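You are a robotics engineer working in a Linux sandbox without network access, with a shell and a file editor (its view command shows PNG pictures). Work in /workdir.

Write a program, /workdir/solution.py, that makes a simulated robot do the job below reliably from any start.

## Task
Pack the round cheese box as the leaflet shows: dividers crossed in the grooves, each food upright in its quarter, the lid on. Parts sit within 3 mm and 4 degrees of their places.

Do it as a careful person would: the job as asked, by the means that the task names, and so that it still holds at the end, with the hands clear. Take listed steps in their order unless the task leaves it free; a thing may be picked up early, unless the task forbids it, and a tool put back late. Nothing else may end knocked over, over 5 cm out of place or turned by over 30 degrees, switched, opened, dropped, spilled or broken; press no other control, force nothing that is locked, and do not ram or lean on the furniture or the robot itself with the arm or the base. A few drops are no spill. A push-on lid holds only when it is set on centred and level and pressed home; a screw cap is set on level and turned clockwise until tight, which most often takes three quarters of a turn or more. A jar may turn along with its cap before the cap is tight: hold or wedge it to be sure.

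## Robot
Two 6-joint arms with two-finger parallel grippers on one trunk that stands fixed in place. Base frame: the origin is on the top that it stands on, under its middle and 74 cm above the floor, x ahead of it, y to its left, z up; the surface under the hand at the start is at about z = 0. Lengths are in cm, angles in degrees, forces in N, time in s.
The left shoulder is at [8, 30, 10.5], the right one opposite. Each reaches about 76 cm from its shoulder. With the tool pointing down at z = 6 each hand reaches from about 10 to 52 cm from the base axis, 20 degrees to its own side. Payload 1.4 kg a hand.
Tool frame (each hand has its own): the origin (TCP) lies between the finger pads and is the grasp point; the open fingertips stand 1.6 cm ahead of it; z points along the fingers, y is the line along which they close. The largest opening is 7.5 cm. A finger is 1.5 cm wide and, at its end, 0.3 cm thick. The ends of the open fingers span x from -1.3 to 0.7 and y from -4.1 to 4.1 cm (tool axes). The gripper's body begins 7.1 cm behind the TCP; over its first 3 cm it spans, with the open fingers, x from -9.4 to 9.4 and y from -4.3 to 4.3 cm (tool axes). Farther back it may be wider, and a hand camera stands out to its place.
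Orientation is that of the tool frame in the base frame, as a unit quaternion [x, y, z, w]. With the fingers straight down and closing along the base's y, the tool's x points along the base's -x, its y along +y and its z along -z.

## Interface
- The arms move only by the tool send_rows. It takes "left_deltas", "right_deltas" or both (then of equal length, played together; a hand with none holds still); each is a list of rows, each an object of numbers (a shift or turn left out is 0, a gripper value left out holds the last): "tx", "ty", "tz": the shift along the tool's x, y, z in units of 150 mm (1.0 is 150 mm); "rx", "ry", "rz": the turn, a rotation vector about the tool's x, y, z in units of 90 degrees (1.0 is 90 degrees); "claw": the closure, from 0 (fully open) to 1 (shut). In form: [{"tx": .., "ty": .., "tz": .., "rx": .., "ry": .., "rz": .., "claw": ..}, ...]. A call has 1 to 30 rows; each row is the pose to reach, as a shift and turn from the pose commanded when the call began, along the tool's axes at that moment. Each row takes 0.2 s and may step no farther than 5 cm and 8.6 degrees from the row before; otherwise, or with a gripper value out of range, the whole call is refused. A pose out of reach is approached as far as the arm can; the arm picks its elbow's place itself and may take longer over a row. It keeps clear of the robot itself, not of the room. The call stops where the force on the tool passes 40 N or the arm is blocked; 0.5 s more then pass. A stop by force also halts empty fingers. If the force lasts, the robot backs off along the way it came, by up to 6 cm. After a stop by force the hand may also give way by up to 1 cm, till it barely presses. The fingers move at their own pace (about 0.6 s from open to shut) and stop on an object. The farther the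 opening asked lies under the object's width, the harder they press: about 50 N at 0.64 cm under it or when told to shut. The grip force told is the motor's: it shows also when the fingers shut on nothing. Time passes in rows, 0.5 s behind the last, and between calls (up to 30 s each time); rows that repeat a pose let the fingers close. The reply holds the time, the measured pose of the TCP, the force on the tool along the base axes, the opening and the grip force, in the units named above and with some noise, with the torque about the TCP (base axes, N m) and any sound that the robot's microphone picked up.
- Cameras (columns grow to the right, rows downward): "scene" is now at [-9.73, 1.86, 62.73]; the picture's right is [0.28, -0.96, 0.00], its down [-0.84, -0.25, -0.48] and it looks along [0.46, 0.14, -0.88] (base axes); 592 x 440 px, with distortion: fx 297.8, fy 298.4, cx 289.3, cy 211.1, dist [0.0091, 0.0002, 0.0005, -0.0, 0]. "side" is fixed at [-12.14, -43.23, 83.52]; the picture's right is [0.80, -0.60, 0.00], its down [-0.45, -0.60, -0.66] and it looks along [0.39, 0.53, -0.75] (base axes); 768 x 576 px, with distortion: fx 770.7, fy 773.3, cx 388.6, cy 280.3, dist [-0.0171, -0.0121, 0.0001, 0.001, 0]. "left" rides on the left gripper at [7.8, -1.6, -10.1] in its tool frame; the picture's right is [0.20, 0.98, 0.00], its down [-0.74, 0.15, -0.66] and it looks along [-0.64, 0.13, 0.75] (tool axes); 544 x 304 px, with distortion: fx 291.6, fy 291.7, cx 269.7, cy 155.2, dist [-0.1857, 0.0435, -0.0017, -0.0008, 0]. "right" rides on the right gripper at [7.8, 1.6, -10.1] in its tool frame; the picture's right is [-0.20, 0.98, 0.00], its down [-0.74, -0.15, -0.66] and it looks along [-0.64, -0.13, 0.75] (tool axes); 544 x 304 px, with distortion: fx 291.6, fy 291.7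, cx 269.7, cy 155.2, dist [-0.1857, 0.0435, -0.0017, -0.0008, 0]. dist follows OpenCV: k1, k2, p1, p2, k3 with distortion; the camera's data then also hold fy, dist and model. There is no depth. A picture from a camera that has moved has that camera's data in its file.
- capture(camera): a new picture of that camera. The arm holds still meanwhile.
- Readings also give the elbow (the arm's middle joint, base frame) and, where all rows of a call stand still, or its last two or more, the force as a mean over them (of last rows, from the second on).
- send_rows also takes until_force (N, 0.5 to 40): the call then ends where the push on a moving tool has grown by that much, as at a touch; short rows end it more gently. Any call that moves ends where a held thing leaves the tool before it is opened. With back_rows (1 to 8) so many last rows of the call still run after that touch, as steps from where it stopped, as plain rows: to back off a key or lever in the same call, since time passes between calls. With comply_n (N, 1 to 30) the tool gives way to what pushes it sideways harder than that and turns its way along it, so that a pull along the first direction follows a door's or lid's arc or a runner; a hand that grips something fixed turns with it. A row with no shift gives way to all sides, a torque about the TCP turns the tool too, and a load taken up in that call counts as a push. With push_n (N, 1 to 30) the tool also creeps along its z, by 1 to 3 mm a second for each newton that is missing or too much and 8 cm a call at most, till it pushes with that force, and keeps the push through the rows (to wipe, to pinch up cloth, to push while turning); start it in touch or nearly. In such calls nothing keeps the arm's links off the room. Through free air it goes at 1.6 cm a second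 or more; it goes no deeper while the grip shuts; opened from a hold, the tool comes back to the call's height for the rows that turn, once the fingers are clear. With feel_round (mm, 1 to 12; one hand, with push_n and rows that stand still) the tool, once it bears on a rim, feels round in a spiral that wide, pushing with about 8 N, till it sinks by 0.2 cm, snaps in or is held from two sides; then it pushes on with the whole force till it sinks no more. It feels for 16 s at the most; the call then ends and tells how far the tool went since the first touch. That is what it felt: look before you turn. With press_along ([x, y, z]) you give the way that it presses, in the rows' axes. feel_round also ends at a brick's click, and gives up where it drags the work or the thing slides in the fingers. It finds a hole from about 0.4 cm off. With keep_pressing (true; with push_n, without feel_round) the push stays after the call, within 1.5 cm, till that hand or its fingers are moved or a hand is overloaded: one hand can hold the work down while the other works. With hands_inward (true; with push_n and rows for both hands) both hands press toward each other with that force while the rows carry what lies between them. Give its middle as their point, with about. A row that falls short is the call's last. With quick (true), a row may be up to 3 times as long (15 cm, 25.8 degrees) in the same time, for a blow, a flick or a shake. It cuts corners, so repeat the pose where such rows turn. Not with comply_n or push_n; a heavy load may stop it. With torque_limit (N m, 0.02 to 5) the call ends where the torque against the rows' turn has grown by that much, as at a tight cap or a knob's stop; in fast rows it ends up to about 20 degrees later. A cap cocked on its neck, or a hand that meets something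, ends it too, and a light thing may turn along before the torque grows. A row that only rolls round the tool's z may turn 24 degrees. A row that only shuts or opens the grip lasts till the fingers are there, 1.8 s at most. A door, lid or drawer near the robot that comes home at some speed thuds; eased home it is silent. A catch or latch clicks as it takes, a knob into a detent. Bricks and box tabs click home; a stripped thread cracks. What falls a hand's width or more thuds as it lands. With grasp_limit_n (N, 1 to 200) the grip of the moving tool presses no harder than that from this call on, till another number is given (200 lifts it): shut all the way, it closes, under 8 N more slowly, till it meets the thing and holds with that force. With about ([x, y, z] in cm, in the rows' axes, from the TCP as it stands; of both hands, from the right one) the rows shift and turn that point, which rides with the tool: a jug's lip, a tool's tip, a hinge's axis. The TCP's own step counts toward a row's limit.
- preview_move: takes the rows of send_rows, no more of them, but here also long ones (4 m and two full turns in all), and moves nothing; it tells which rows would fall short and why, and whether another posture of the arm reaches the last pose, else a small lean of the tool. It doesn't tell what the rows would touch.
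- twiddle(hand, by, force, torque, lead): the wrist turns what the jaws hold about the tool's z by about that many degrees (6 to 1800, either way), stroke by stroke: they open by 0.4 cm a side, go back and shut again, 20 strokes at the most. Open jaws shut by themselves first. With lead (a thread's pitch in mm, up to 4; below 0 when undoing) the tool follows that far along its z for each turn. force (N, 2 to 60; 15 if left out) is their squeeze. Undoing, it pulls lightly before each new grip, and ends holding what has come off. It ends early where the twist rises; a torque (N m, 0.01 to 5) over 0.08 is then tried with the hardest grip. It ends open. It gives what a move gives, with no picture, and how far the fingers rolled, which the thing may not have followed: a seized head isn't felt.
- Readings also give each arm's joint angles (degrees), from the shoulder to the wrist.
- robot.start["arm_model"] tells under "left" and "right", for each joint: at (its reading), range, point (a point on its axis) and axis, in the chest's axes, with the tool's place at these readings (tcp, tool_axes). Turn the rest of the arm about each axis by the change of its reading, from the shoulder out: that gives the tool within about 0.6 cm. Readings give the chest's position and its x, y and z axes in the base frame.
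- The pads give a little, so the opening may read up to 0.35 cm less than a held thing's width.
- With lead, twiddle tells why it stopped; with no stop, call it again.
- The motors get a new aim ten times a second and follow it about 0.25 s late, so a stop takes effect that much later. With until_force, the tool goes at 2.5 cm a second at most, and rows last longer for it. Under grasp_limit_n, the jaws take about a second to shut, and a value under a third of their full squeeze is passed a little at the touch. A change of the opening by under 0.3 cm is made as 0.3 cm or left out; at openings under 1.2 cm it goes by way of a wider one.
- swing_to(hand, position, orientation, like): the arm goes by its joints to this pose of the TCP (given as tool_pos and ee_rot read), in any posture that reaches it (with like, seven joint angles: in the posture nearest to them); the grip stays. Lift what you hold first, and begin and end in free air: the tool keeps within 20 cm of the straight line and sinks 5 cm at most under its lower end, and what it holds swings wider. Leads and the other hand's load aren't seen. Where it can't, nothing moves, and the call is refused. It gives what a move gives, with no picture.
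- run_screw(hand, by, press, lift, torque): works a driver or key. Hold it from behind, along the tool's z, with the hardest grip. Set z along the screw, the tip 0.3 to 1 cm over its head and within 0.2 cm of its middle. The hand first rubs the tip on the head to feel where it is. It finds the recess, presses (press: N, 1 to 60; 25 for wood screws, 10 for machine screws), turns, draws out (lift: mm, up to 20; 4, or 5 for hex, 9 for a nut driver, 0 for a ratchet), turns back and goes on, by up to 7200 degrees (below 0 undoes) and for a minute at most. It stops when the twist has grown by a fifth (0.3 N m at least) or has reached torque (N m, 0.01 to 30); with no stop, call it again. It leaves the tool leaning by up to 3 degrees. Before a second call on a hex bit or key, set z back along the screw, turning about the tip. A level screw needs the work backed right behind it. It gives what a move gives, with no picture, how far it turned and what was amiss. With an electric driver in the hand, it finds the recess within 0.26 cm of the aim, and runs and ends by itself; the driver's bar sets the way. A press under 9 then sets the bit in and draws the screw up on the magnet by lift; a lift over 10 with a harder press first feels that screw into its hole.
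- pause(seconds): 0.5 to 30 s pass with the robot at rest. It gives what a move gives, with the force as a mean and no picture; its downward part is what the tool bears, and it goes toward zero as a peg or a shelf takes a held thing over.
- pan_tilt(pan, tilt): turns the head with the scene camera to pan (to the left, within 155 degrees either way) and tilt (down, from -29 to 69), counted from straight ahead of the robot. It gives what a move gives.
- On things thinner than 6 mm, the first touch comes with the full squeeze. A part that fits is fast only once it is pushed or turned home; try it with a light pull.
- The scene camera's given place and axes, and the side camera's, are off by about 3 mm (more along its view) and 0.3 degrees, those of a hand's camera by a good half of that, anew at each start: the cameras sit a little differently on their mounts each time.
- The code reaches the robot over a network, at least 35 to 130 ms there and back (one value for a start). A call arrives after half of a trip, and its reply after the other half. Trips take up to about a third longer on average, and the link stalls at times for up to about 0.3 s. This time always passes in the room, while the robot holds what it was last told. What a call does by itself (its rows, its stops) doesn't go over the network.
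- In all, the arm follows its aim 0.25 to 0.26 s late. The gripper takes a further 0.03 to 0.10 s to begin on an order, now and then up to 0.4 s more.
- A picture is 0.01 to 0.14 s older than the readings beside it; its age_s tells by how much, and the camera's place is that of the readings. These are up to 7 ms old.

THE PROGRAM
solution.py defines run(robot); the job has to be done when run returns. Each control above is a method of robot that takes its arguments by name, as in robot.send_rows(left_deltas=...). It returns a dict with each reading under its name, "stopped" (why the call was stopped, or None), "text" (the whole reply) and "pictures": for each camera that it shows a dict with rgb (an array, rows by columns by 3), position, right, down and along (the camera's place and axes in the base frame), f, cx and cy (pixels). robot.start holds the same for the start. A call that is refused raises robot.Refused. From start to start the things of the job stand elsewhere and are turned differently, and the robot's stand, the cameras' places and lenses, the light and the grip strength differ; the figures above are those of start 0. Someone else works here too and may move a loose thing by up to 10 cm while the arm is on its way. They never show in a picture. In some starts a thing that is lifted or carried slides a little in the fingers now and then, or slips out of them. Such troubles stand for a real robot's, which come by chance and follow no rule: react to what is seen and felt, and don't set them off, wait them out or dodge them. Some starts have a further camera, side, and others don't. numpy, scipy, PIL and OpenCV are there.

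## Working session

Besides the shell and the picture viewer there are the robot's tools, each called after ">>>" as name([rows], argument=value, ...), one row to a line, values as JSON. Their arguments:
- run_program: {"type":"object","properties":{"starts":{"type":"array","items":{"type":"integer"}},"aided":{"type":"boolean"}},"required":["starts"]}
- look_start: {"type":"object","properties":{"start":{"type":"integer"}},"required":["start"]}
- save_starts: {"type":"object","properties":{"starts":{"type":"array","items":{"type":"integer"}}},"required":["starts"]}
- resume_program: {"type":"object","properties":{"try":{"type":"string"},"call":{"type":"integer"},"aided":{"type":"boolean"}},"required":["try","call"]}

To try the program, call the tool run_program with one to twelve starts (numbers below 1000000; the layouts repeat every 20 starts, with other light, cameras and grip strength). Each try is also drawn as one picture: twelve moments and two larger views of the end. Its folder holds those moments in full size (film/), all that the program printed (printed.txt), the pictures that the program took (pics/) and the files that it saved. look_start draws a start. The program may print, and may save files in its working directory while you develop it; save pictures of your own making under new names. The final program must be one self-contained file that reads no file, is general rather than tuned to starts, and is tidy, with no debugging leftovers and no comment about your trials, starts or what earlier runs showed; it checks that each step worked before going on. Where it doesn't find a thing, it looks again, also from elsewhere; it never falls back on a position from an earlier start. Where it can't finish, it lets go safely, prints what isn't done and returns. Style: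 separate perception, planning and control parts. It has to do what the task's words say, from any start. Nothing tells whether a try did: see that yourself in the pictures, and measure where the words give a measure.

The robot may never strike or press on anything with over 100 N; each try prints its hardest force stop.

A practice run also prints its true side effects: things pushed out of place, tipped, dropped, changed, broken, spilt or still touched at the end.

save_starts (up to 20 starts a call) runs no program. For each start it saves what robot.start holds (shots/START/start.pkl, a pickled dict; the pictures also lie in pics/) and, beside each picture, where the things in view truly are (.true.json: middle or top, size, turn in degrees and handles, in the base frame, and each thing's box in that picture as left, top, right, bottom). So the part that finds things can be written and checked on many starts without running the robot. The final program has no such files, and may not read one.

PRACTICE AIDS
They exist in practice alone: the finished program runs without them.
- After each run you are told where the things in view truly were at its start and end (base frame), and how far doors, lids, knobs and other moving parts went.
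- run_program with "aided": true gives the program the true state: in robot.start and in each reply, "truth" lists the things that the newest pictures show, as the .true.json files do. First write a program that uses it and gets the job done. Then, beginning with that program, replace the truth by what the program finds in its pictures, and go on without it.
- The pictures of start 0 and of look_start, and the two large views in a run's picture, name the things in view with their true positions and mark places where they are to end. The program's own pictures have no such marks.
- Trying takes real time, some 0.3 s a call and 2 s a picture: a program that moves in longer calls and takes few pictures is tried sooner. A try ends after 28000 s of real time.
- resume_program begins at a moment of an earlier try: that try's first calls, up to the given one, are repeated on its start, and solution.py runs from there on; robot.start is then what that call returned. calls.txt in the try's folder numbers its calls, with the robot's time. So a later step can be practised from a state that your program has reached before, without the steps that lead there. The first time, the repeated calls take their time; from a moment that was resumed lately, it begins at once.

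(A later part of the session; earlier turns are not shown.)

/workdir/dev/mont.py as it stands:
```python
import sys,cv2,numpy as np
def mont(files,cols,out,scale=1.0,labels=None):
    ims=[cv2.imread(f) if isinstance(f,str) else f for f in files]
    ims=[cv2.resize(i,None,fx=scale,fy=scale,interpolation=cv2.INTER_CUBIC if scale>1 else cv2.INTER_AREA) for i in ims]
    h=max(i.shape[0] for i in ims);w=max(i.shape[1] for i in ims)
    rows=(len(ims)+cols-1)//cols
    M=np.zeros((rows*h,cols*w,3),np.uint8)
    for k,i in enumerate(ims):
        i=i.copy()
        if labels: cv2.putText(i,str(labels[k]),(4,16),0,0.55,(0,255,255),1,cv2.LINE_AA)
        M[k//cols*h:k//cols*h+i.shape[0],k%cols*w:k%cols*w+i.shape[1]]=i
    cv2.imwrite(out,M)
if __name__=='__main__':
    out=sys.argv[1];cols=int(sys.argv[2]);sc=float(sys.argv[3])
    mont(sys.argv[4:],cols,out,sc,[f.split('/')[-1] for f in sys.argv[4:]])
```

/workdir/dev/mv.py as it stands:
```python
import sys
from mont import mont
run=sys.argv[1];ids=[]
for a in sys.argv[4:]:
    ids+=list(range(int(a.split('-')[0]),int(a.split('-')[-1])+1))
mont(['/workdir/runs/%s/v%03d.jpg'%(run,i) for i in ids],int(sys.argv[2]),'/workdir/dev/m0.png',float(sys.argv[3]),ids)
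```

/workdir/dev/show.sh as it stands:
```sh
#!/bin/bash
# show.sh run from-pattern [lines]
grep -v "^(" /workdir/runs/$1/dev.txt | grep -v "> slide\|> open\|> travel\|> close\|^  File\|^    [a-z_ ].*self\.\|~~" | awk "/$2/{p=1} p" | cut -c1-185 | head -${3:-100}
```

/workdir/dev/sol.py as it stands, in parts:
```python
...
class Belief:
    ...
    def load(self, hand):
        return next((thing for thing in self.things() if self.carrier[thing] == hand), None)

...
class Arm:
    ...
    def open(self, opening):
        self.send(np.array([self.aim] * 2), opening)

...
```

>>> run_program(starts=[104,105,108,109,111,112,116,117], aided=true)

```text
start 104: the program ran to its end; ended at 377 s after 173 calls; force stops 0; side effects: none; picture: runs/021_start104/film.png
truly, at the start (base frame, cm): round cheese box middle [27.4, 16.6, 2.8], turned -97.0 degrees; notched divider middle [34.2, -12.2, 2.6], turned -93.0 degrees; notched divider middle [38.7, -12.4, 2.6], turned -93.0 degrees; waxed cheddar truckle middle [17.7, -16.4, 2.3], turned -93.0 degrees; cracker stack middle [18.2, -6.5, 2.5], turned -93.0 degrees; herb goat cheese middle [26.4, -16.9, 2.2], turned -93.0 degrees; fig chutney jar middle [26.9, -6.9, 2.6], turned -93.0 degrees; round box lid middle [28.0, 41.8, 2.4], turned -89.0 degrees; lid tray middle [28.0, 41.8, 0.6], turned -89.0 degrees; picnic cheese box leaflet middle [55.9, 14.3, 13.3], turned -92.0 degrees; picnic tray middle [27.5, -11.9, 1.0], turned -93.0 degrees
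truly, at the end (base frame, cm): round cheese box middle [27.5, 16.6, 2.8], turned -97.0 degrees; notched divider middle [27.5, 16.6, 2.7], turned -97.0 degrees; notched divider middle [27.6, 16.5, 2.7], turned 173.0 degrees; waxed cheddar truckle middle [17.7, -16.4, 2.3], turned -93.0 degrees; cracker stack middle [18.2, -6.5, 2.5], turned -93.0 degrees; herb goat cheese middle [26.4, -16.9, 2.2], turned -93.0 degrees; fig chutney jar middle [26.9, -6.9, 2.6], turned -93.0 degrees; round box lid middle [28.0, 41.8, 2.4], turned -89.0 degrees; lid tray middle [28.0, 41.8, 0.6], turned -89.0 degrees; picnic tray middle [27.5, -11.9, 1.0], turned -93.0 degrees; picnic cheese box leaflet middle [55.9, 14.3, 13.3], turned -92.0 degrees
Setback: the held thing left the tool (sabotage)
Setback: the held thing left the tool (sabotage)
'dividers' and part in self.foods: raise _End
                                               ^^^^^^^^^^
<run_path>._End

A 0.00/-0.00/0.0 B 0.00/-0.00/0.0 t377 cpu56 pics67 calls173

start 105: the program ran to its end; ended at 372 s after 167 calls; force stops 0; side effects: none; picture: runs/021_start105/film.png
truly, at the start (base frame, cm): round cheese box middle [33.3, 9.4, 2.8], turned -100.0 degrees; notched divider middle [40.2, -14.5, 2.6], turned -85.0 degrees; notched divider middle [44.6, -14.1, 2.6], turned -85.0 degrees; waxed cheddar truckle middle [24.4, -20.8, 2.3], turned -85.0 degrees; cracker stack middle [23.6, -10.8, 2.5], turned -85.0 degrees; herb goat cheese middle [33.1, -20.1, 2.2], turned -85.0 degrees; fig chutney jar middle [32.3, -10.1, 2.6], turned -85.0 degrees; round box lid middle [33.3, 36.2, 2.4], turned -95.0 degrees; lid tray middle [33.3, 36.2, 0.6], turned -95.0 degrees; picnic tray middle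 [33.5, -15.0, 1.0], turned -85.0 degrees; picnic cheese box leaflet middle [61.9, 10.2, 13.3], turned -91.0 degrees
truly, at the end (base frame, cm): round cheese box middle [28.0, 11.6, 2.8], turned -101.0 degrees; notched divider middle [28.1, 11.6, 2.7], turned -101.0 degrees; notched divider middle [28.1, 11.5, 2.7], turned -11.0 degrees; waxed cheddar truckle middle [24.4, -20.8, 2.3], turned -85.0 degrees; cracker stack middle [23.6, -10.8, 2.5], turned -85.0 degrees; herb goat cheese middle [33.1, -20.1, 2.2], turned -85.0 degrees; fig chutney jar middle [32.3, -10.1, 2.6], turned -85.0 degrees; round box lid middle [33.3, 36.2, 2.4], turned -95.0 degrees; lid tray middle [33.3, 36.2, 0.6], turned -95.0 degrees; picnic tray middle [33.5, -15.0, 1.0], turned -85.0 degrees; picnic cheese box leaflet middle [62.3, 9.7, 13.3], turned -91.0 degrees
Setback: the held thing left the tool (sabotage)
Setback: the held thing left the tool (sabotage)
'dividers' and part in self.foods: raise _End
                                               ^^^^^^^^^^
<run_path>._End

A 0.00/-0.00/0.0 B 0.00/0.00/0.0 t372 cpu51 pics60 calls167

start 108: the program ran to its end; ended at 386 s after 179 calls; force stops 0; side effects: none; picture: runs/021_start108/film.png
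truly, at the start (base frame, cm): round cheese box middle [30.8, 10.0, 2.8], turned -81.0 degrees; notched divider middle [39.5, -17.8, 2.6], turned -92.0 degrees; notched divider middle [44.0, -18.0, 2.6], turned -92.0 degrees; waxed cheddar truckle middle [23.1, -22.1, 2.3], turned -92.0 degrees; cracker stack middle [23.5, -12.1, 2.5], turned -92.0 degrees; herb goat cheese middle [31.8, -22.5, 2.2], turned -92.0 degrees; fig chutney jar middle [32.2, -12.5, 2.6], turned -92.0 degrees; round box lid middle [33.3, 36.3, 2.4], turned -100.0 degrees; lid tray middle [33.3, 36.3, 0.6], turned -100.0 degrees; picnic tray middle [32.8, -17.5, 1.0], turned -92.0 degrees; picnic cheese box leaflet middle [60.4, 10.6, 13.3], turned -87.0 degrees
truly, at the end (base frame, cm): round cheese box middle [30.3, 10.0, 2.8], turned -77.0 degrees; notched divider middle [30.3, 10.1, 2.7], turned -77.0 degrees; notched divider middle [30.4, 10.0, 2.7], turned 13.0 degrees; waxed cheddar truckle middle [23.1, -22.1, 2.3], turned -92.0 degrees; cracker stack middle [23.5, -12.1, 2.5], turned -92.0 degrees; herb goat cheese middle [31.8, -22.5, 2.2], turned -92.0 degrees; fig chutney jar middle [32.2, -12.5, 2.6], turned -92.0 degrees; round box lid middle [33.3, 36.3, 2.4], turned -100.0 degrees; lid tray middle [33.3, 36.3, 0.6], turned -100.0 degrees; picnic tray middle [32.8, -17.5, 1.0], turned -92.0 degrees; picnic cheese box leaflet middle [60.4, 10.6, 13.3], turned -87.0 degrees
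Setback: the held thing left the tool (sabotage)
Setback: the held thing left the tool (sabotage)
Setback: the right hand was stopped: stopped in row 13 (right hand): the held thing left the tool; the commanded pose is now the measured one
'dividers' and part in self.foods: raise _End
                                               ^^^^^^^^^^
<run_path>._End

A 0.00/0.00/0.0 B 0.00/0.00/0.0 t386 cpu65 pics73 calls179

start 109: the program ran to its end; ended at 167 s after 92 calls; force stops 0; side effects: none; picture: runs/021_start109/film.png
truly, at the start (base frame, cm): round cheese box middle [31.6, 11.7, 2.8], turned -99.0 degrees; notched divider middle [40.0, -18.6, 2.6], turned -99.0 degrees; notched divider middle [44.5, -19.2, 2.6], turned -99.0 degrees; waxed cheddar truckle middle [23.3, -21.1, 2.3], turned -99.0 degrees; cracker stack middle [24.7, -11.2, 2.5], turned -99.0 degrees; herb goat cheese middle [31.9, -22.4, 2.2], turned -99.0 degrees; fig chutney jar middle [33.3, -12.5, 2.6], turned -99.0 degrees; round box lid middle [33.9, 35.0, 2.4], turned -89.0 degrees; lid tray middle [33.9, 35.0, 0.6], turned -89.0 degrees; picnic tray middle [33.4, -17.6, 1.0], turned -99.0 degrees; picnic cheese box leaflet middle [59.1, 10.0, 13.3], turned -90.0 degrees
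truly, at the end (base frame, cm): round cheese box middle [31.6, 11.7, 2.8], turned -99.0 degrees; notched divider middle [31.7, 11.7, 2.7], turned -99.0 degrees; notched divider middle [31.7, 11.7, 2.7], turned 171.0 degrees; waxed cheddar truckle middle [23.3, -21.1, 2.3], turned -99.0 degrees; cracker stack middle [24.7, -11.2, 2.5], turned -99.0 degrees; herb goat cheese middle [31.9, -22.4, 2.2], turned -99.0 degrees; fig chutney jar middle [33.3, -12.5, 2.6], turned -99.0 degrees; round box lid middle [33.9, 35.0, 2.4], turned -89.0 degrees; picnic tray middle [33.4, -17.6, 1.0], turned -99.0 degrees; lid tray middle [33.9, 35.0, 0.6], turned -89.0 degrees; green napkin middle [22.9, 79.6, 2.0], its own corners [[13.5, 75.9, 0.1], [18.8, 86.7, 0.1], [20.7, 83.2, 2.9], [32.3, 69.1, 0.1]], 25% lying open; picnic cheese box leaflet middle [59.1, 10.0, 13.3], turned -90.0 degrees
Setback: the held thing left the tool (sabotage)
Setback: the held thing left the tool (sabotage)
'dividers' and part in self.foods: raise _End
                                               ^^^^^^^^^^
<run_path>._End

A 0.00/0.00/0.0 B 0.00/0.00/0.0 t167 cpu25 pics35 calls92

start 111: the program ran to its end; ended at 837 s after 334 calls; force stops 0; side effects: none; picture: runs/021_start111/film.png
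truly, at the start (base frame, cm): round cheese box middle [27.5, 17.1, 2.8], turned -94.0 degrees; notched divider middle [35.0, -10.9, 2.6], turned -88.0 degrees; notched divider middle [39.5, -10.7, 2.6], turned -88.0 degrees; waxed cheddar truckle middle [19.0, -16.6, 2.3], turned -88.0 degrees; cracker stack middle [18.6, -6.6, 2.5], turned -88.0 degrees; herb goat cheese middle [27.7, -16.2, 2.2], turned -88.0 degrees; fig chutney jar middle [27.3, -6.2, 2.6], turned -88.0 degrees; round box lid middle [28.0, 39.9, 2.4], turned -87.0 degrees; lid tray middle [28.0, 39.9, 0.6], turned -87.0 degrees; picnic cheese box leaflet middle [55.3, 16.1, 13.3], turned -86.0 degrees; picnic tray middle [28.3, -11.2, 1.0], turned -88.0 degrees
truly, at the end (base frame, cm): round cheese box middle [27.5, 17.1, 2.8], turned -94.0 degrees; notched divider middle [40.7, -10.3, 2.2], turned -91.0 degrees; notched divider middle [27.5, 17.3, 2.7], turned 86.0 degrees; waxed cheddar truckle middle [22.2, -15.4, 2.3], turned -90.0 degrees; cracker stack middle [22.0, -5.5, 2.5], turned -90.0 degrees; herb goat cheese middle [30.9, -15.4, 2.2], turned -91.0 degrees; fig chutney jar middle [27.3, -5.2, 2.6], turned -89.0 degrees; round box lid middle [28.0, 39.9, 2.4], turned -87.0 degrees; green napkin middle [17.9, 84.6, 2.0], its own corners [[8.5, 80.9, 0.1], [13.8, 91.7, 0.1], [15.7, 88.2, 2.9], [27.3, 74.1, 0.1]], 25% lying open; picnic tray middle [32.0, -10.4, 1.0], turned -91.0 degrees
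Setback: the held thing left the tool (sabotage)
Setback: the fingers did not get hold of the divider with its notch up
Setback: the fingers did not get hold of the divider with its notch up
Setback: the fingers did not get hold of the divider with its notch up
Setback: the fingers did not get hold of the divider with its notch up
Setback: the fingers did not get hold of the divider with its notch up
Setback: the fingers did not get hold of the divider with its notch up
Setback: the fingers did not get hold of the divider with its notch up
Setback: the fingers did not get hold of the divider with its notch up
Setback: the fingers did not get hold of the divider with its notch up
Setback: the fingers did not get hold of the divider with its notch up
Setback: the divider with its notch down is not where it was expected
Setback: there is no clear route for the left hand
Setback: the divider with its notch down is not where it was expected
Not done: divider with its notch down, cheddar, crackers, goat cheese, jar, lid
A 0.00/0.00/0.0 t837 cpu154 pics129 calls334

start 112: the program ran to its end; ended at 453 s after 199 calls; force stops 0; side effects: none; picture: runs/021_start112/film.png
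truly, at the start (base frame, cm): round cheese box middle [23.2, 29.5, 2.8], turned -85.0 degrees; notched divider middle [31.0, 2.9, 2.6], turned -88.0 degrees; notched divider middle [35.5, 3.1, 2.6], turned -88.0 degrees; waxed cheddar truckle middle [15.0, -2.7, 2.3], turned -88.0 degrees; cracker stack middle [14.6, 7.3, 2.5], turned -88.0 degrees; herb goat cheese middle [23.7, -2.4, 2.2], turned -88.0 degrees; fig chutney jar middle [23.3, 7.6, 2.6], turned -88.0 degrees; round box lid middle [23.1, 56.5, 2.4], turned -84.0 degrees; picnic cheese box leaflet middle [49.1, 30.0, 13.3], turned -90.0 degrees; picnic tray middle [24.3, 2.7, 1.0], turned -88.0 degrees; lid tray middle [23.1, 56.5, 0.6], turned -84.0 degrees
truly, at the end (base frame, cm): round cheese box middle [25.0, 25.9, 2.8], turned -83.0 degrees; notched divider middle [25.1, 25.8, 2.7], turned 97.0 degrees; notched divider middle [33.3, -12.4, 0.8], turned -16.0 degrees; waxed cheddar truckle middle [14.9, -2.7, 2.3], turned -88.0 degrees; cracker stack middle [14.6, 7.3, 2.5], turned -88.0 degrees; herb goat cheese middle [23.6, -2.4, 2.2], turned -88.0 degrees; fig chutney jar middle [23.3, 7.6, 2.6], turned -88.0 degrees; round box lid middle [23.1, 56.5, 2.4], turned -84.0 degrees; picnic tray middle [24.2, 2.7, 1.0], turned -88.0 degrees; picnic cheese box leaflet middle [49.1, 30.0, 13.3], turned -90.0 degrees
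Setback: the held thing left the tool (sabotage)
Setback: the held thing left the tool (sabotage)
Setback: the right hand was stopped: stopped in row 13 (right hand): the arm was blocked (forearm on something outside); the commanded pose is now the measured one
Setback: the left hand was stopped: out of reach
Setback: there is no clear route for the left hand
Setback: there is no clear route for the left hand
Setback: there is no clear route for the left hand
Setback: there is no clear route for the left hand
Setback: there is no clear route for the left hand
Setback: there is no clear route for the left hand
Setback: there is no clear route for the left hand
Setback: there is no clear route for the left hand
Setback: there is no clear route for the left hand
Setback: there is no clear route for the left hand
Not done: divider with its notch down, cheddar, crackers, goat cheese, jar, lid
A 0.00/0.00/0.0 t453 cpu73 pics73 calls199

start 116: the program ran to its end; ended at 363 s after 165 calls; force stops 0; side effects: none; picture: runs/021_start116/film.png
truly, at the start (base frame, cm): round cheese box middle [31.2, 10.3, 2.8], turned -85.0 degrees; notched divider middle [39.8, -14.9, 2.6], turned -90.0 degrees; notched divider middle [44.3, -14.9, 2.6], turned -90.0 degrees; waxed cheddar truckle middle [23.6, -19.8, 2.3], turned -90.0 degrees; cracker stack middle [23.7, -9.8, 2.5], turned -90.0 degrees; herb goat cheese middle [32.3, -19.8, 2.2], turned -90.0 degrees; fig chutney jar middle [32.4, -9.8, 2.6], turned -90.0 degrees; round box lid middle [35.1, 35.5, 2.4], turned -90.0 degrees; lid tray middle [35.1, 35.5, 0.6], turned -90.0 degrees; picnic tray middle [33.1, -14.8, 1.0], turned -90.0 degrees; picnic cheese box leaflet middle [59.9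, 9.7, 13.3], turned -90.0 degrees
truly, at the end (base frame, cm): round cheese box middle [31.2, 10.3, 2.8], turned -85.0 degrees; notched divider middle [31.2, 10.3, 2.7], turned -85.0 degrees; notched divider middle [31.3, 10.3, 2.7], turned -175.0 degrees; waxed cheddar truckle middle [23.6, -19.8, 2.3], turned -90.0 degrees; cracker stack middle [23.6, -9.8, 2.5], turned -90.0 degrees; herb goat cheese middle [32.3, -19.8, 2.2], turned -90.0 degrees; fig chutney jar middle [32.1, -10.0, 2.6], turned -91.0 degrees; round box lid middle [35.1, 35.5, 2.4], turned -90.0 degrees; lid tray middle [35.1, 35.5, 0.6], turned -90.0 degrees; picnic tray middle [33.1, -14.8, 1.0], turned -90.0 degrees; picnic cheese box leaflet middle [59.9, 9.7, 13.3], turned -90.0 degrees
Setback: the held thing left the tool (sabotage)
Setback: the held thing left the tool (sabotage)
'dividers' and part in self.foods: raise _End
                                               ^^^^^^^^^^
<run_path>._End

A 0.00/0.00/0.0 B 0.00/0.00/0.0 t362 cpu58 pics67 calls165

start 117: the program ran to its end; ended at 786 s after 314 calls; force stops 0; side effects: picnic divider0 is still touched; picture: runs/021_start117/film.png
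truly, at the start (base frame, cm): round cheese box middle [31.0, 10.8, 2.8], turned -88.0 degrees; notched divider middle [40.7, -17.6, 2.6], turned -94.0 degrees; notched divider middle [45.2, -17.8, 2.6], turned -94.0 degrees; waxed cheddar truckle middle [24.2, -21.5, 2.3], turned -94.0 degrees; cracker stack middle [24.9, -11.5, 2.5], turned -94.0 degrees; herb goat cheese middle [32.9, -22.1, 2.2], turned -94.0 degrees; fig chutney jar middle [33.5, -12.1, 2.6], turned -94.0 degrees; round box lid middle [33.7, 34.3, 2.4], turned -96.0 degrees; lid tray middle [33.7, 34.3, 0.6], turned -96.0 degrees; picnic tray middle [34.0, -17.1, 1.0], turned -94.0 degrees; picnic cheese box leaflet middle [61.0, 8.8, 13.3], turned -94.0 degrees
truly, at the end (base frame, cm): round cheese box middle [31.0, 10.8, 2.8], turned -88.0 degrees; notched divider middle [29.4, -30.0, 28.6], turned 180.0 degrees; notched divider middle [45.3, -17.8, 2.6], turned -94.0 degrees; waxed cheddar truckle middle [24.4, -21.5, 2.3], turned -94.0 degrees; cracker stack middle [25.1, -11.6, 2.5], turned -94.0 degrees; herb goat cheese middle [33.1, -22.1, 2.2], turned -94.0 degrees; fig chutney jar middle [33.8, -12.2, 2.6], turned -94.0 degrees; round box lid middle [33.7, 34.3, 2.4], turned -96.0 degrees; picnic tray middle [34.2, -17.2, 1.0], turned -94.0 degrees; green napkin middle [22.9, 79.6, 2.0], its own corners [[13.5, 75.9, 0.1], [18.8, 86.7, 0.1], [20.7, 83.2, 2.9], [32.3, 69.1, 0.1]], 25% lying open
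Setback: the held thing left the tool (sabotage)
Setback: the fingers did not get hold of the divider with its notch up
Setback: the fingers did not get hold of the divider with its notch up
Setback: the fingers did not get hold of the divider with its notch up
Setback: the fingers did not get hold of the divider with its notch up
Setback: the fingers did not get hold of the divider with its notch up
Setback: the fingers did not get hold of the divider with its notch up
Setback: no hand could get at the divider with its notch up
Setback: the divider with its notch up is not where it was expected
Setback: the fingers did not get hold of the divider with its notch up
Setback: the fingers did not get hold of the divider with its notch up
Setback: the fingers did not get hold of the divider with its notch up
Setback: the right hand was stopped: stopped in row 1 (right hand): the held thing left the tool; the commanded pose is now the measured one
Setback: the divider with its notch up is not where it seemed to be
Not done: divider with its notch up, divider with its notch down, cheddar, crackers, goat cheese, jar, lid
 t786 cpu155 pics121 calls314
```

```bash
cd /workdir/dev; ./show.sh 021_start112 "pack B" 2000 | grep -v "obs \|2 rows" | awk '/SABOTAGE/{p=1} p' | head -75 | cut -c1-190
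```

```text
      SABOTAGE B 2 3 4 [25.09 26.27 7.94]
      #123 t263 l 1 rows   rd [27.66 26.26 9.53]y7.4 p17.0 r-1.5 F [0 1 0] w 1.15 0.0  
      #124 t264 l 4 rows  1.0 rd [27.66 26.31 9.52]y7.5 p17.0 r-1.5 F [1 -0 0] w 0.0 23.7  
      SETBACK the held thing left the tool (sabotage)
> work
 > withdraw
 > survey
   #125 t269 l 19 rows   rd [25.34 56.53 14.00]y63.6 p20.1 r-1.7 F [-0 -3 -1] w 0.0 23.4  
   #126 t273 l 18 rows   rd [-6.88 69.66 15.22]y111.1 p22.4 r-1.4 F [1 -1 -1] w 0.0 24.3  
   #127 t279 r 28 rows   rd [29.94 -29.64 31.17]y-2.7 p52.6 r3.9 F [1 0 1] w 7.49 0.1  
  PIC 50 scene #128
    LOCATE B [21.96 25.01 7.30][0.24 -0.50 0.83] est [1.05 -3.31 7.30] tilt33.7 yaw94.3 err [1.06 -3.21 2.40] tilt180
 > pack B
  > pick B
   > examine B
    PIC 51 scene #129
      LOCATE B [26.12 25.67 6.98][0.47 0.03 0.88] est [0.73 0.90 6.97] tilt27.9 yaw99.1 err [0.74 1.00 2.07] tilt180
     #130 t290 l 23 rows  0.0 rd [27.84 44.70 19.36]y57.8 p23.7 r-1.5 F [2 1 1] w 7.49 0.0  
    PIC 52 left #132
   > take B left [1.57 -0.00 0.87]y-0.0 p-40.0 r180.0  8.786288416771962
     #133 t297 l 7 rows  0.0 rd [28.46 24.84 15.91]y9.9 p15.3 r3.0 F [-2 -1 -1] w 7.49 0.1  
    PIC 53 left #134
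     #135 t299 l 3 rows  0.6799999999999999 rd [28.24 24.98 14.94]y9.6 p15.5 r4.1 F [-1 2 -2] w 3.92 0.0  
    PIC 54 left #136
    > settle [27.96 25.26 15.12]y6.7 p12.6 r5.7 0.25
      settled [-0.01 0.09 -0.03] [0.0 -0.1 0.1]
     #137 t303 l 16 rows   rd [28.22 25.77 7.30]y10.0 p15.3 r3.9 F [-1 0 0] w 2.42 0.1  
    > settle [27.87 25.93 7.39]y6.7 p12.6 r5.7 0.13
      settled [-0.05 -0.07 -0.02] [-0.1 -0.0 0.3]
     #139 t307 l 7 rows {'grasp_limit_n': 40} 1.0 rd [28.07 25.51 7.28]y9.5 p15.1 r4.1 F [-0 0 0] w 0.35 35.7  
     #140 t308 l 1 rows   rd [28.07 25.50 7.28]y9.5 p15.1 r4.1 F [-1 1 -0] w 0.35 35.0  
   #141 t310 l 9 rows   rd [27.98 25.45 14.32]y9.5 p14.7 r4.2 F [-1 1 -0] w 0.35 35.9  
  PIC 55 left #142
  PIC 56 scene #143
  > pass_on B
    ROUTE short 0.00 cpu 0.8
    #144 t320 l 29 rows   rd [36.93 -6.19 18.11]y20.0 p-21.1 r-85.4 F [1 1 1] w 0.35 35.5  
   PIC 57 left #145
   > take B right [-3.40 0.00 3.69]y0.0 p30.0 r0.0  7
     #146 t326 r 25 rows  0.0 rd [29.52 -16.94 20.98]y-27.7 p-17.2 r81.8 F [-0 -1 1] w 7.49 0.0  
    PIC 58 right #147
     #148 t328 r 3 rows  0.6799999999999999 rd [30.05 -15.46 20.47]y-26.6 p-20.1 r81.0 F [-1 1 -4] w 2.42 0.0  
    PIC 59 right #149
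    > settle [33.35 -16.86 18.97]y-15.6 p-22.9 r82.8 0.25
      #150 t330 r 6 rows   rd [32.39 -17.54 20.19]y-14.3 p-20.9 r86.0 F [3 -1 1] w 2.42 0.1  
      settled [0.21 -0.06 0.16] [-0.5 -0.3 -0.5]
    > settle [35.75 -12.00 17.99]y-15.6 p-22.9 r82.8 0.13
      settled [-0.00 -0.02 -0.07] [0.2 0.2 0.1]
     #154 t338 r 7 rows {'grasp_limit_n': 40} 1.0 rd [34.23 -12.63 18.88]y-13.2 p-21.3 r84.7 F [1 -1 0] w 0.28 40.3  
     #155 t339 r 1 rows   rd [34.23 -12.63 18.88]y-13.2 p-21.3 r84.7 F [1 -1 -0] w 0.28 40.7  
   > back_off
     #157 t342 l 9 rows   rd [35.03 0.43 18.59]y20.3 p-21.4 r-85.4 F [2 0 -1] w 1.75 0.0  
   ROUTE short 0.10 cpu 0.8
   #158 t349 l 24 rows   rd [36.94 51.38 17.31]y95.4 p17.3 r-53.0 F [0 -2 -1] w 1.75 0.0  
   #159 t354 l 23 rows   rd [-6.81 69.80 15.29]y110.9 p22.9 r-1.5 F [1 -3 -2] w 1.75 0.0  
  PIC 60 right #160
  PIC 61 scene #161
  > pass_on B
    #162 t360 r 14 rows   rd [25.28 -5.27 25.44]y-34.4 p0.9 r83.7 F [0 0 0] w 0.28 39.9 stopped in row 13 (right hand): the arm was blocked (forearm on something outside); the commanded
    SETBACK the right hand was stopped: stopped in row 13 (right hand): the arm was blocked (forearm on something outside); the commanded pose is now the measured one
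> work
 > withdraw
 > pack B
  PIC 62 right #163
  PIC 63 scene #164
  > pass_on B
    #165 t364 r 5 rows   rd [26.87 -6.96 24.18]y-38.0 p-7.9 r76.2 F [-2 0 -2] w 0.28 40.2  
   PIC 64 right #166
   > take B left [1.57 -0.00 0.87]y-0.0 p-40.0 r180.0  7
     ROUTE short 0.00 cpu 1.0
     #167 t370 l 25 rows  0.0 rd [40.37 47.30 26.39]y95.6 p16.7 r-61.0 F [2 4 2] w 7.46 0.1  
     #168 t376 l 25 rows  0.0 rd [30.55 1.89 21.77]y20.4 p-19.2 r-94.2 F [0 0 1] w 7.46 0.0  
    PIC 65 left #169
     #170 t378 l 4 rows  0.6799999999999999 rd [29.44 3.67 21.44]y17.5 p-20.0 r-94.9 F [-2 1 1] w 3.85 0.1  
    PIC 66 left #171
```

View /workdir/runs/021_start112/film.png

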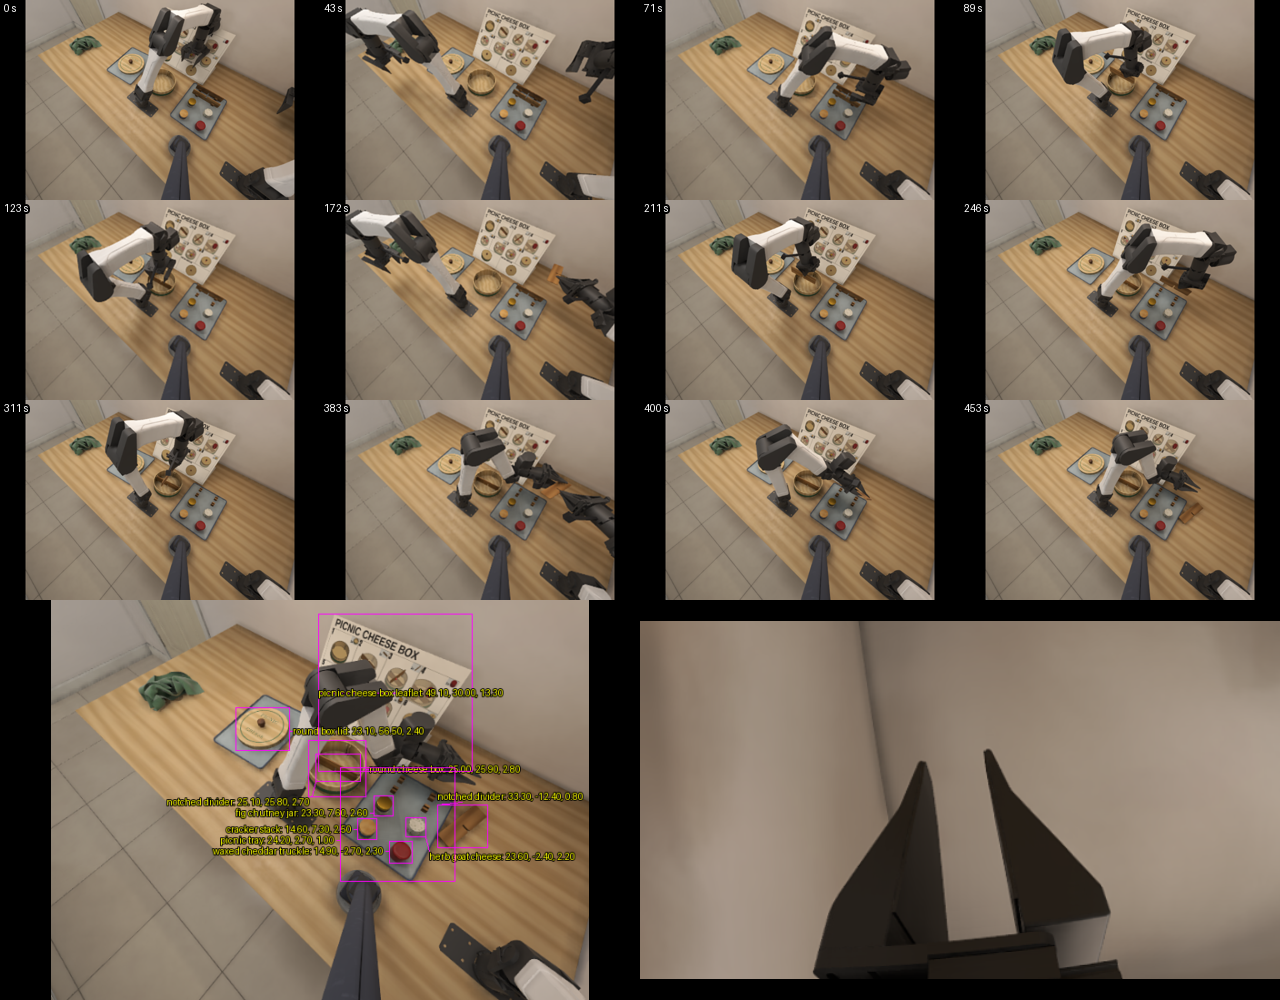

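```bash
cd /workdir/dev; ./show.sh 021_start112 "PIC 66" 40 | grep -v "obs box\|2 rows" | cut -c1-260 | head -24; python - <<'E'
import pickle,numpy as np
log=pickle.load(open('/workdir/runs/021_start112/log.pkl','rb'))
for i in (144,154,162,176,177,178,179,180,181):
    if i<len(log):
        r=log[i][2];print(i,log[i][0],r.get('left_joint angles'),r.get('right_joint angles'),r.get('right_elbow'), [l for l in r['text'].split('\n') if 'reach' in l][:1])
E
```

```text
    PIC 66 left #171
      obs B ok n63 q1.00 c0.84 off [-0.01 0.08 0.07] [0.0 -0.2 0.3] est [32.64 4.77 21.46] tilt75.6 yaw63.9 err [32.53 4.68 18.76] tilt180
    > settle [30.45 3.44 20.54]y19.3 p-19.0 r-93.0 0.25
      settled [0.03 0.16 -0.11] [-0.3 -0.0 0.1]
     #172 t383 l 20 rows   rd [33.01 -5.08 21.88]y17.2 p-20.5 r-95.7 F [-1 2 -1] w 2.34 0.1  
    > settle [34.12 -5.27 20.76]y19.3 p-19.0 r-93.0 0.13
      settled [0.04 -0.01 -0.02] [-0.1 0.2 -0.0]
     #173 t386 l 7 rows {'grasp_limit_n': 40} 1.0 rd [33.07 -5.13 21.96]y17.6 p-20.0 r-96.0 F [0 0 -0] w 0.32 36.9  
     #174 t386 l 1 rows   rd [33.07 -5.13 21.96]y17.6 p-20.0 r-96.0 F [-1 1 0] w 0.32 36.3  
   > back_off
     #176 t390 r 9 rows   rd [22.82 -12.26 26.08]y-37.8 p-7.8 r76.0 F [-0 3 -4] w 1.68 0.0  
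  PIC 67 left #178
    obs B ok n38 q0.76 c0.96 off [-0.43 -0.02 -0.54] [0.0 3.4 0.0] est [31.97 4.67 21.33] tilt76.6 yaw67.6 err [31.86 4.58 18.63] tilt180
  PIC 68 scene #179
    obs B ok n66 q0.60 c0.68 off [-0.01 0.05 -0.05] [-0.0 0.2 -0.0] est [31.94 4.70 21.34] tilt76.6 yaw67.8 err [31.83 4.61 18.64] tilt180
  > pass_on B
    #180 t400 l 13 rows   rd [27.16 -3.25 17.98]y28.1 p-40.9 r-64.4 F [2 0 0] w 0.32 36.3  ['left hand out of reach, approached as far as the arm can: row 8 (row 8: joint 6 at its end (
    SETBACK the left hand was stopped: out of reach
> work
 > withdraw
 > pack B
  PIC 69 left #181
    obs B ok n38 q0.75 c0.96 off [-0.00 -0.01 -0.02] [0.0 0.1 0.1] est [29.40 -0.85 18.40] tilt85.5 yaw66.0 err [29.30 -0.94 15.70] tilt180
  PIC 70 scene #182
144 send_rows [32.8, 16.5, 0.0, 130.6, -51.6, 51.2, 107.8] [-1.2, -31.6, 0.0, 95.4, 63.6, 87.4, 0.9] [-5.81, -29.7, 33.01] []
154 send_rows [32.9, 16.6, 0.0, 130.7, -52.1, 51.4, 108.5] [0.3, 0.2, 0.0, 140.8, -27.8, 12.6, 88.6] [8.11, -30.0, 36.9] []
162 send_rows [-108.3, 21.3, 0.0, 73.2, 62.6, 89.5, 2.4] [32.5, -44.5, 0.0, 150.9, -9.6, 67.1, 86.5] [-7.91, -38.9, 29.31] []
176 send_rows [35.8, 10.7, 0.0, 140.4, -68.0, 55.7, 114.0] [10.4, -57.4, 0.0, 144.8, 21.4, 47.9, 85.1] [-13.9, -33.7, 24.7] []
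177 send_rows [35.8, 10.7, 0.0, 140.4, -68.0, 55.7, 114.0] [-0.8, -32.1, 0.0, 96.1, 63.1, 87.7, 1.2] [-5.99, -29.81, 32.88] []
178 capture None None None []
179 capture None None None []
180 send_rows [37.4, -7.9, 0.0, 142.6, -19.7, 50.8, 117.5] [-0.8, -32.1, 0.0, 96.1, 63.1, 87.7, 1.2] [-5.99, -29.81, 32.88] ['left hand out of reach, approached as far as the arm can: row 8 (row 8: joint 6 at its end (1 is at the shoulder); short by 1.0 cm and 3.0 degrees)']
181 capture None None None []
```

```bash
cd /workdir/dev; ./show.sh 021_start111 "SABOTAGE" 3000 | grep "SETBACK\|> take\|      LOCATE\|shove\|grasp_limit\|settled" | cut -c1-150 | head -36; python mv.py 021_start111 3 0.8 $(./show.sh 021_start111 "> take A.*r-*[6-9][0-9]" 200 | grep -o "PIC [0-9]*" | head -3 | cut -c5-)
```

```text
   SETBACK the held thing left the tool (sabotage)
      LOCATE A [37.42 -10.85 2.05][1.00 0.04 -0.09] est [27.11 11.80 2.05] tilt95.1 yaw6.2 err [-0.10 2.53 -8.34] tilt0
   > take A right [-1.83 1.33 2.20]y10.0 p0.0 r-90.0  5.578768507384144
      settled [-0.06 0.01 0.04] [0.1 -0.1 0.0]
      settled [0.05 0.01 -0.01] [0.3 -0.1 0.1]
     #54 t146 r 7 rows {'grasp_limit_n': 12} 1.0 rd [37.07 -12.18 3.49]y89.1 p12.4 r6.0 F [0 -0 -0] w 4.75 7.3  
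    SETBACK the fingers did not get hold of the divider with its notch up
      LOCATE A [37.09 -10.79 2.23][0.99 0.05 -0.10] est [27.06 11.53 2.26] tilt95.8 yaw-173.2 err [-0.14 2.28 -8.16] tilt0
   > take A right [-1.83 1.33 2.20]y10.0 p0.0 r-90.0  5.55677741992882
      settled [0.08 -0.12 0.08] [0.1 0.2 0.0]
      settled [0.05 -0.04 -0.01] [0.1 -0.1 0.1]
     #77 t204 r 7 rows {'grasp_limit_n': 12} 1.0 rd [36.96 -12.18 3.44]y89.0 p12.5 r6.6 F [-1 -1 -1] w 4.73 11.1  
    SETBACK the fingers did not get hold of the divider with its notch up
      LOCATE A [37.09 -10.77 2.15][1.00 0.03 -0.09] est [27.04 11.61 2.20] tilt95.2 yaw-174.4 err [0.19 0.18 -0.03] tilt89
   > take A right [1.37 1.33 2.20]y10.0 p0.0 r-90.0  5.555191176849865
      settled [0.01 -0.09 0.11] [0.0 0.0 0.1]
      settled [-0.02 0.03 -0.04] [0.2 0.1 0.1]
     #100 t260 r 7 rows {'grasp_limit_n': 12} 1.0 rd [36.71 -8.90 3.34]y88.9 p12.4 r6.6 F [0 -1 0] w 4.73 11.2  
    SETBACK the fingers did not get hold of the divider with its notch up
      LOCATE A [37.00 -10.69 2.20][1.00 0.03 -0.09] est [26.98 11.52 2.26] tilt95.2 yaw-174.4 err [0.12 0.09 0.02] tilt89
   > take A right [1.37 1.33 2.20]y10.0 p0.0 r-90.0  5.537335931587408
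      settled [-0.12 0.06 0.09] [-0.3 -0.1 -0.0]
      settled [-0.01 -0.13 -0.03] [0.1 0.1 0.1]
     #123 t318 r 7 rows {'grasp_limit_n': 12} 1.0 rd [36.61 -8.94 3.39]y88.8 p12.2 r6.2 F [-0 -0 -1] w 4.73 11.8  
    SETBACK the fingers did not get hold of the divider with its notch up
      LOCATE A [36.84 -10.81 2.28][0.99 0.04 -0.09] est [27.05 11.43 2.34] tilt95.3 yaw-173.6 err [0.20 -0.01 0.10] tilt89
   > take A right [1.37 1.33 2.20]y10.0 p0.0 r-90.0  5.42695263624601
      settled [0.01 -0.18 0.05] [-0.1 0.3 -0.1]
      settled [0.10 0.05 0.04] [-0.1 -0.0 -0.1]
     #146 t376 r 7 rows {'grasp_limit_n': 12} 1.0 rd [36.57 -8.73 3.36]y88.9 p12.9 r6.9 F [-0 -0 -0] w 4.73 11.1  
    SETBACK the fingers did not get hold of the divider with its notch up
      LOCATE A [36.77 -10.71 2.22][0.99 0.04 -0.09] est [26.95 11.42 2.29] tilt95.2 yaw-173.4 err [0.11 -0.03 0.04] tilt89
   > take A right [-2.06 1.27 2.20]y20.0 p0.0 r-90.0  5.533596404828382
      settled [-0.04 -0.03 -0.02] [-0.1 0.2 0.1]
      settled [-0.02 0.03 0.06] [0.1 0.1 0.1]
     #169 t434 r 7 rows {'grasp_limit_n': 12} 1.0 rd [36.79 -12.26 3.40]y88.0 p22.5 r6.8 F [0 -0 -0] w 4.73 11.9  
```

View /workdir/dev/m0.png

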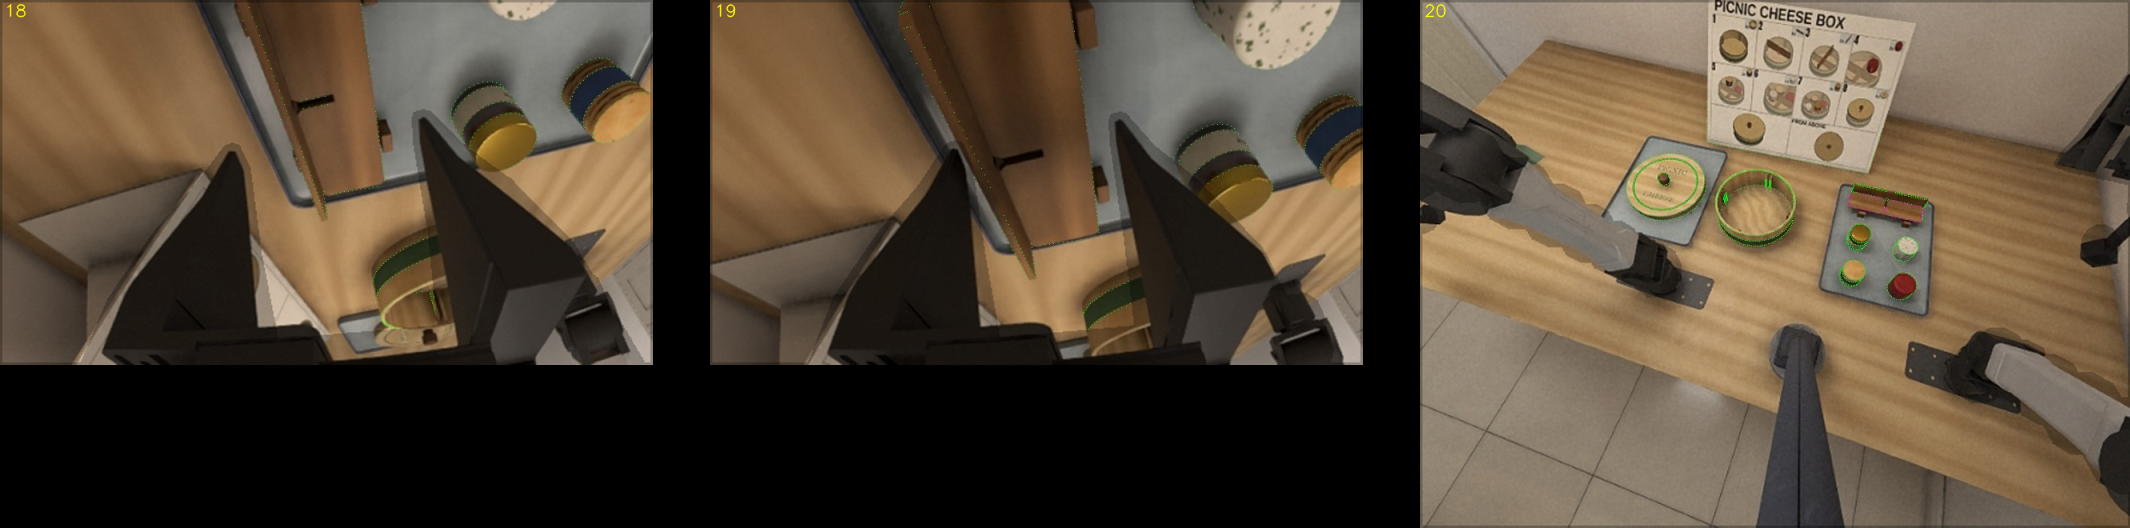

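```bash
cd /workdir/dev; ./show.sh 021_start117 "SABOTAGE" 3000 | grep "SETBACK\|> take\|      LOCATE\|shove\|grasp_limit\|left the tool" | cut -c1-170 | tail -24; grep -A22 "> shove" ../runs/021_start117/dev.txt | grep "#\|settled" | cut -c1-150; echo; grep -B12 "SETBACK the right hand was stopped" ../runs/021_start108/dev.txt | grep "#\|take\|> " | cut -c1-170
```

```text
      LOCATE A [42.40 -17.79 2.03][0.58 -0.05 0.81] est [28.92 10.06 2.08] tilt35.8 yaw-5.4 err [0.01 -0.68 -0.16] tilt89
   > shove A
   SETBACK no hand could get at the divider with its notch up
      LOCATE A [42.37 -17.74 1.99][0.92 -0.06 0.39] est [28.85 10.00 2.04] tilt67.2 yaw-5.3 err [-0.06 -0.75 -0.20] tilt89
   > take A right [1.37 1.33 2.20]y10.0 p0.0 r-90.0  6.2078794249119165
    SETBACK the divider with its notch up is not where it was expected
      LOCATE A [42.78 -17.84 2.46][-0.99 0.05 0.11] est [28.98 10.42 2.51] tilt83.6 yaw-5.3 err [0.06 -0.31 0.26] tilt89
   > take A right [-1.83 1.33 2.20]y10.0 p0.0 r-90.0  5.508739269735911
     #223 t568 r 7 rows {'grasp_limit_n': 12} 1.0 rd [42.79 -19.01 3.52]y85.3 p11.2 r3.6 F [-2 0 -0] w 4.73 9.9  
    SETBACK the fingers did not get hold of the divider with its notch up
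      LOCATE A [42.94 -17.73 2.27][-0.99 0.05 0.10] est [28.86 10.58 2.33] tilt84.6 yaw-4.9 err [-0.05 -0.16 0.08] tilt89
   > take A right [-1.60 1.35 2.20]y0.0 p0.0 r-90.0  5.562557506154037
     #245 t623 r 7 rows {'grasp_limit_n': 12} 1.0 rd [42.66 -18.71 3.57]y86.2 p1.6 r3.5 F [2 1 1] w 4.73 10.3  
    SETBACK the fingers did not get hold of the divider with its notch up
      LOCATE A [42.94 -17.78 2.19][0.99 -0.07 -0.09] est [28.92 10.60 2.25] tilt95.1 yaw174.1 err [0.00 -0.13 -0.00] tilt89
   > take A right [-1.37 -1.33 2.20]y10.0 p-0.0 r90.0  5.529437756538205
     #269 t681 r 7 rows {'grasp_limit_n': 12} 1.0 rd [42.89 -15.93 3.54]y-94.3 p-11.0 r-3.1 F [-1 0 0] w 4.75 9.9  
    SETBACK the fingers did not get hold of the divider with its notch up
      LOCATE A [42.42 -17.61 2.01][0.91 -0.06 0.41] est [28.72 10.06 2.07] tilt66.0 yaw-5.7 err [-0.19 -0.67 -0.18] tilt89
   > take A right [1.83 1.33 2.20]y-10.0 p-0.0 r-90.0  6.446538073593857
     #299 t743 r 7 rows {'grasp_limit_n': 12} 1.0 rd [42.38 -15.49 2.75]y81.3 p-7.2 r-28.2 F [-3 -4 1] w 0.34 11.4 stopped in row 1 (right hand): the held thing left the 
     SETBACK the right hand was stopped: stopped in row 1 (right hand): the held thing left the tool; the commanded pose is now the measured one
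      LOCATE A False False
    SETBACK the divider with its notch up is not where it seemed to be
   #188 t483 r 13 rows   rd [29.88 -29.92 30.62]y-0.1 p52.4 r0.2 F [1 2 -0] w 7.49 0.0  
  PIC 72 scene #189
    PIC 73 scene #190
     #191 t488 r 19 rows  0.0 rd [40.43 -13.86 12.53]y-51.6 p5.7 r2.7 F [-2 -2 -0] w 7.49 0.1  
    PIC 74 right #192
     #193 t493 r 17 rows  0.0 rd [38.25 -20.22 13.34]y24.6 p4.5 r2.8 F [0 0 -0] w 7.49 0.1  
     #194 t496 r 16 rows  0.0 rd [41.17 -23.50 13.90]y88.7 p11.1 r-1.8 F [1 0 0] w 7.49 0.0  
    PIC 75 right #195
     #196 t500 r 10 rows  0.0 rd [38.04 -21.69 13.99]y53.9 p11.9 r-1.5 F [-0 -1 -2] w 7.49 0.1  
    PIC 76 right #197

    > close 4.4 12
     #117 t252 r 7 rows {'grasp_limit_n': 12} 1.0 rd [48.33 -17.90 2.32]y-93.9 p-3.8 r-1.7 F [0 -0 1] w 4.29 11.2  
     #118 t253 r 1 rows   rd [48.33 -17.90 2.32]y-93.9 p-3.8 r-1.7 F [-0 -0 2] w 4.29 10.4  
  > slide [48.45 -17.92 10.24]y-92.1 p-0.0 r-4.3
   #119 t256 r 10 rows   rd [48.26 -17.91 10.76]y-93.9 p-3.9 r-1.5 F [-2 -0 -1] w 4.29 10.7  
  PIC 47 right #120
  PIC 48 scene #121
  > pass_on B
   > travel [23.61 2.10 14.55]y-25.7 p13.0 r65.4
    #122 t262 r 25 rows   rd [38.52 -1.83 14.30]y-52.5 p-3.0 r37.2 F [5 1 1] w 1.39 0.1 stopped in row 13 (right hand): the held thing left the tool; the commanded pose i
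```

```bash
cd /workdir/runs; for d in */; do d=${d%/}; [ -f $d/dev.txt ] || continue; grep -q SABOTAGE $d/dev.txt && continue; awk -v d=$d '/> pack /{p=$3} /SETBACK.*(left the tool|slipped)/{print d,p,prev} /> (travel|slide|lift|carry|place_|line_up|push|close|settle)/{prev=$2}' $d/dev.txt; done; echo; for d in */; do d=${d%/}; [ -f $d/dev.txt ] || continue; grep -q SABOTAGE $d/dev.txt && continue; grep -q "PACKED lid" $d/dev.txt && echo $d; done | wc -l
```

```text
011_start25 jar slide
012_start42 lid travel
012_start43 lid slide
018_start123 jar slide
018_start125 cheddar slide

30
```

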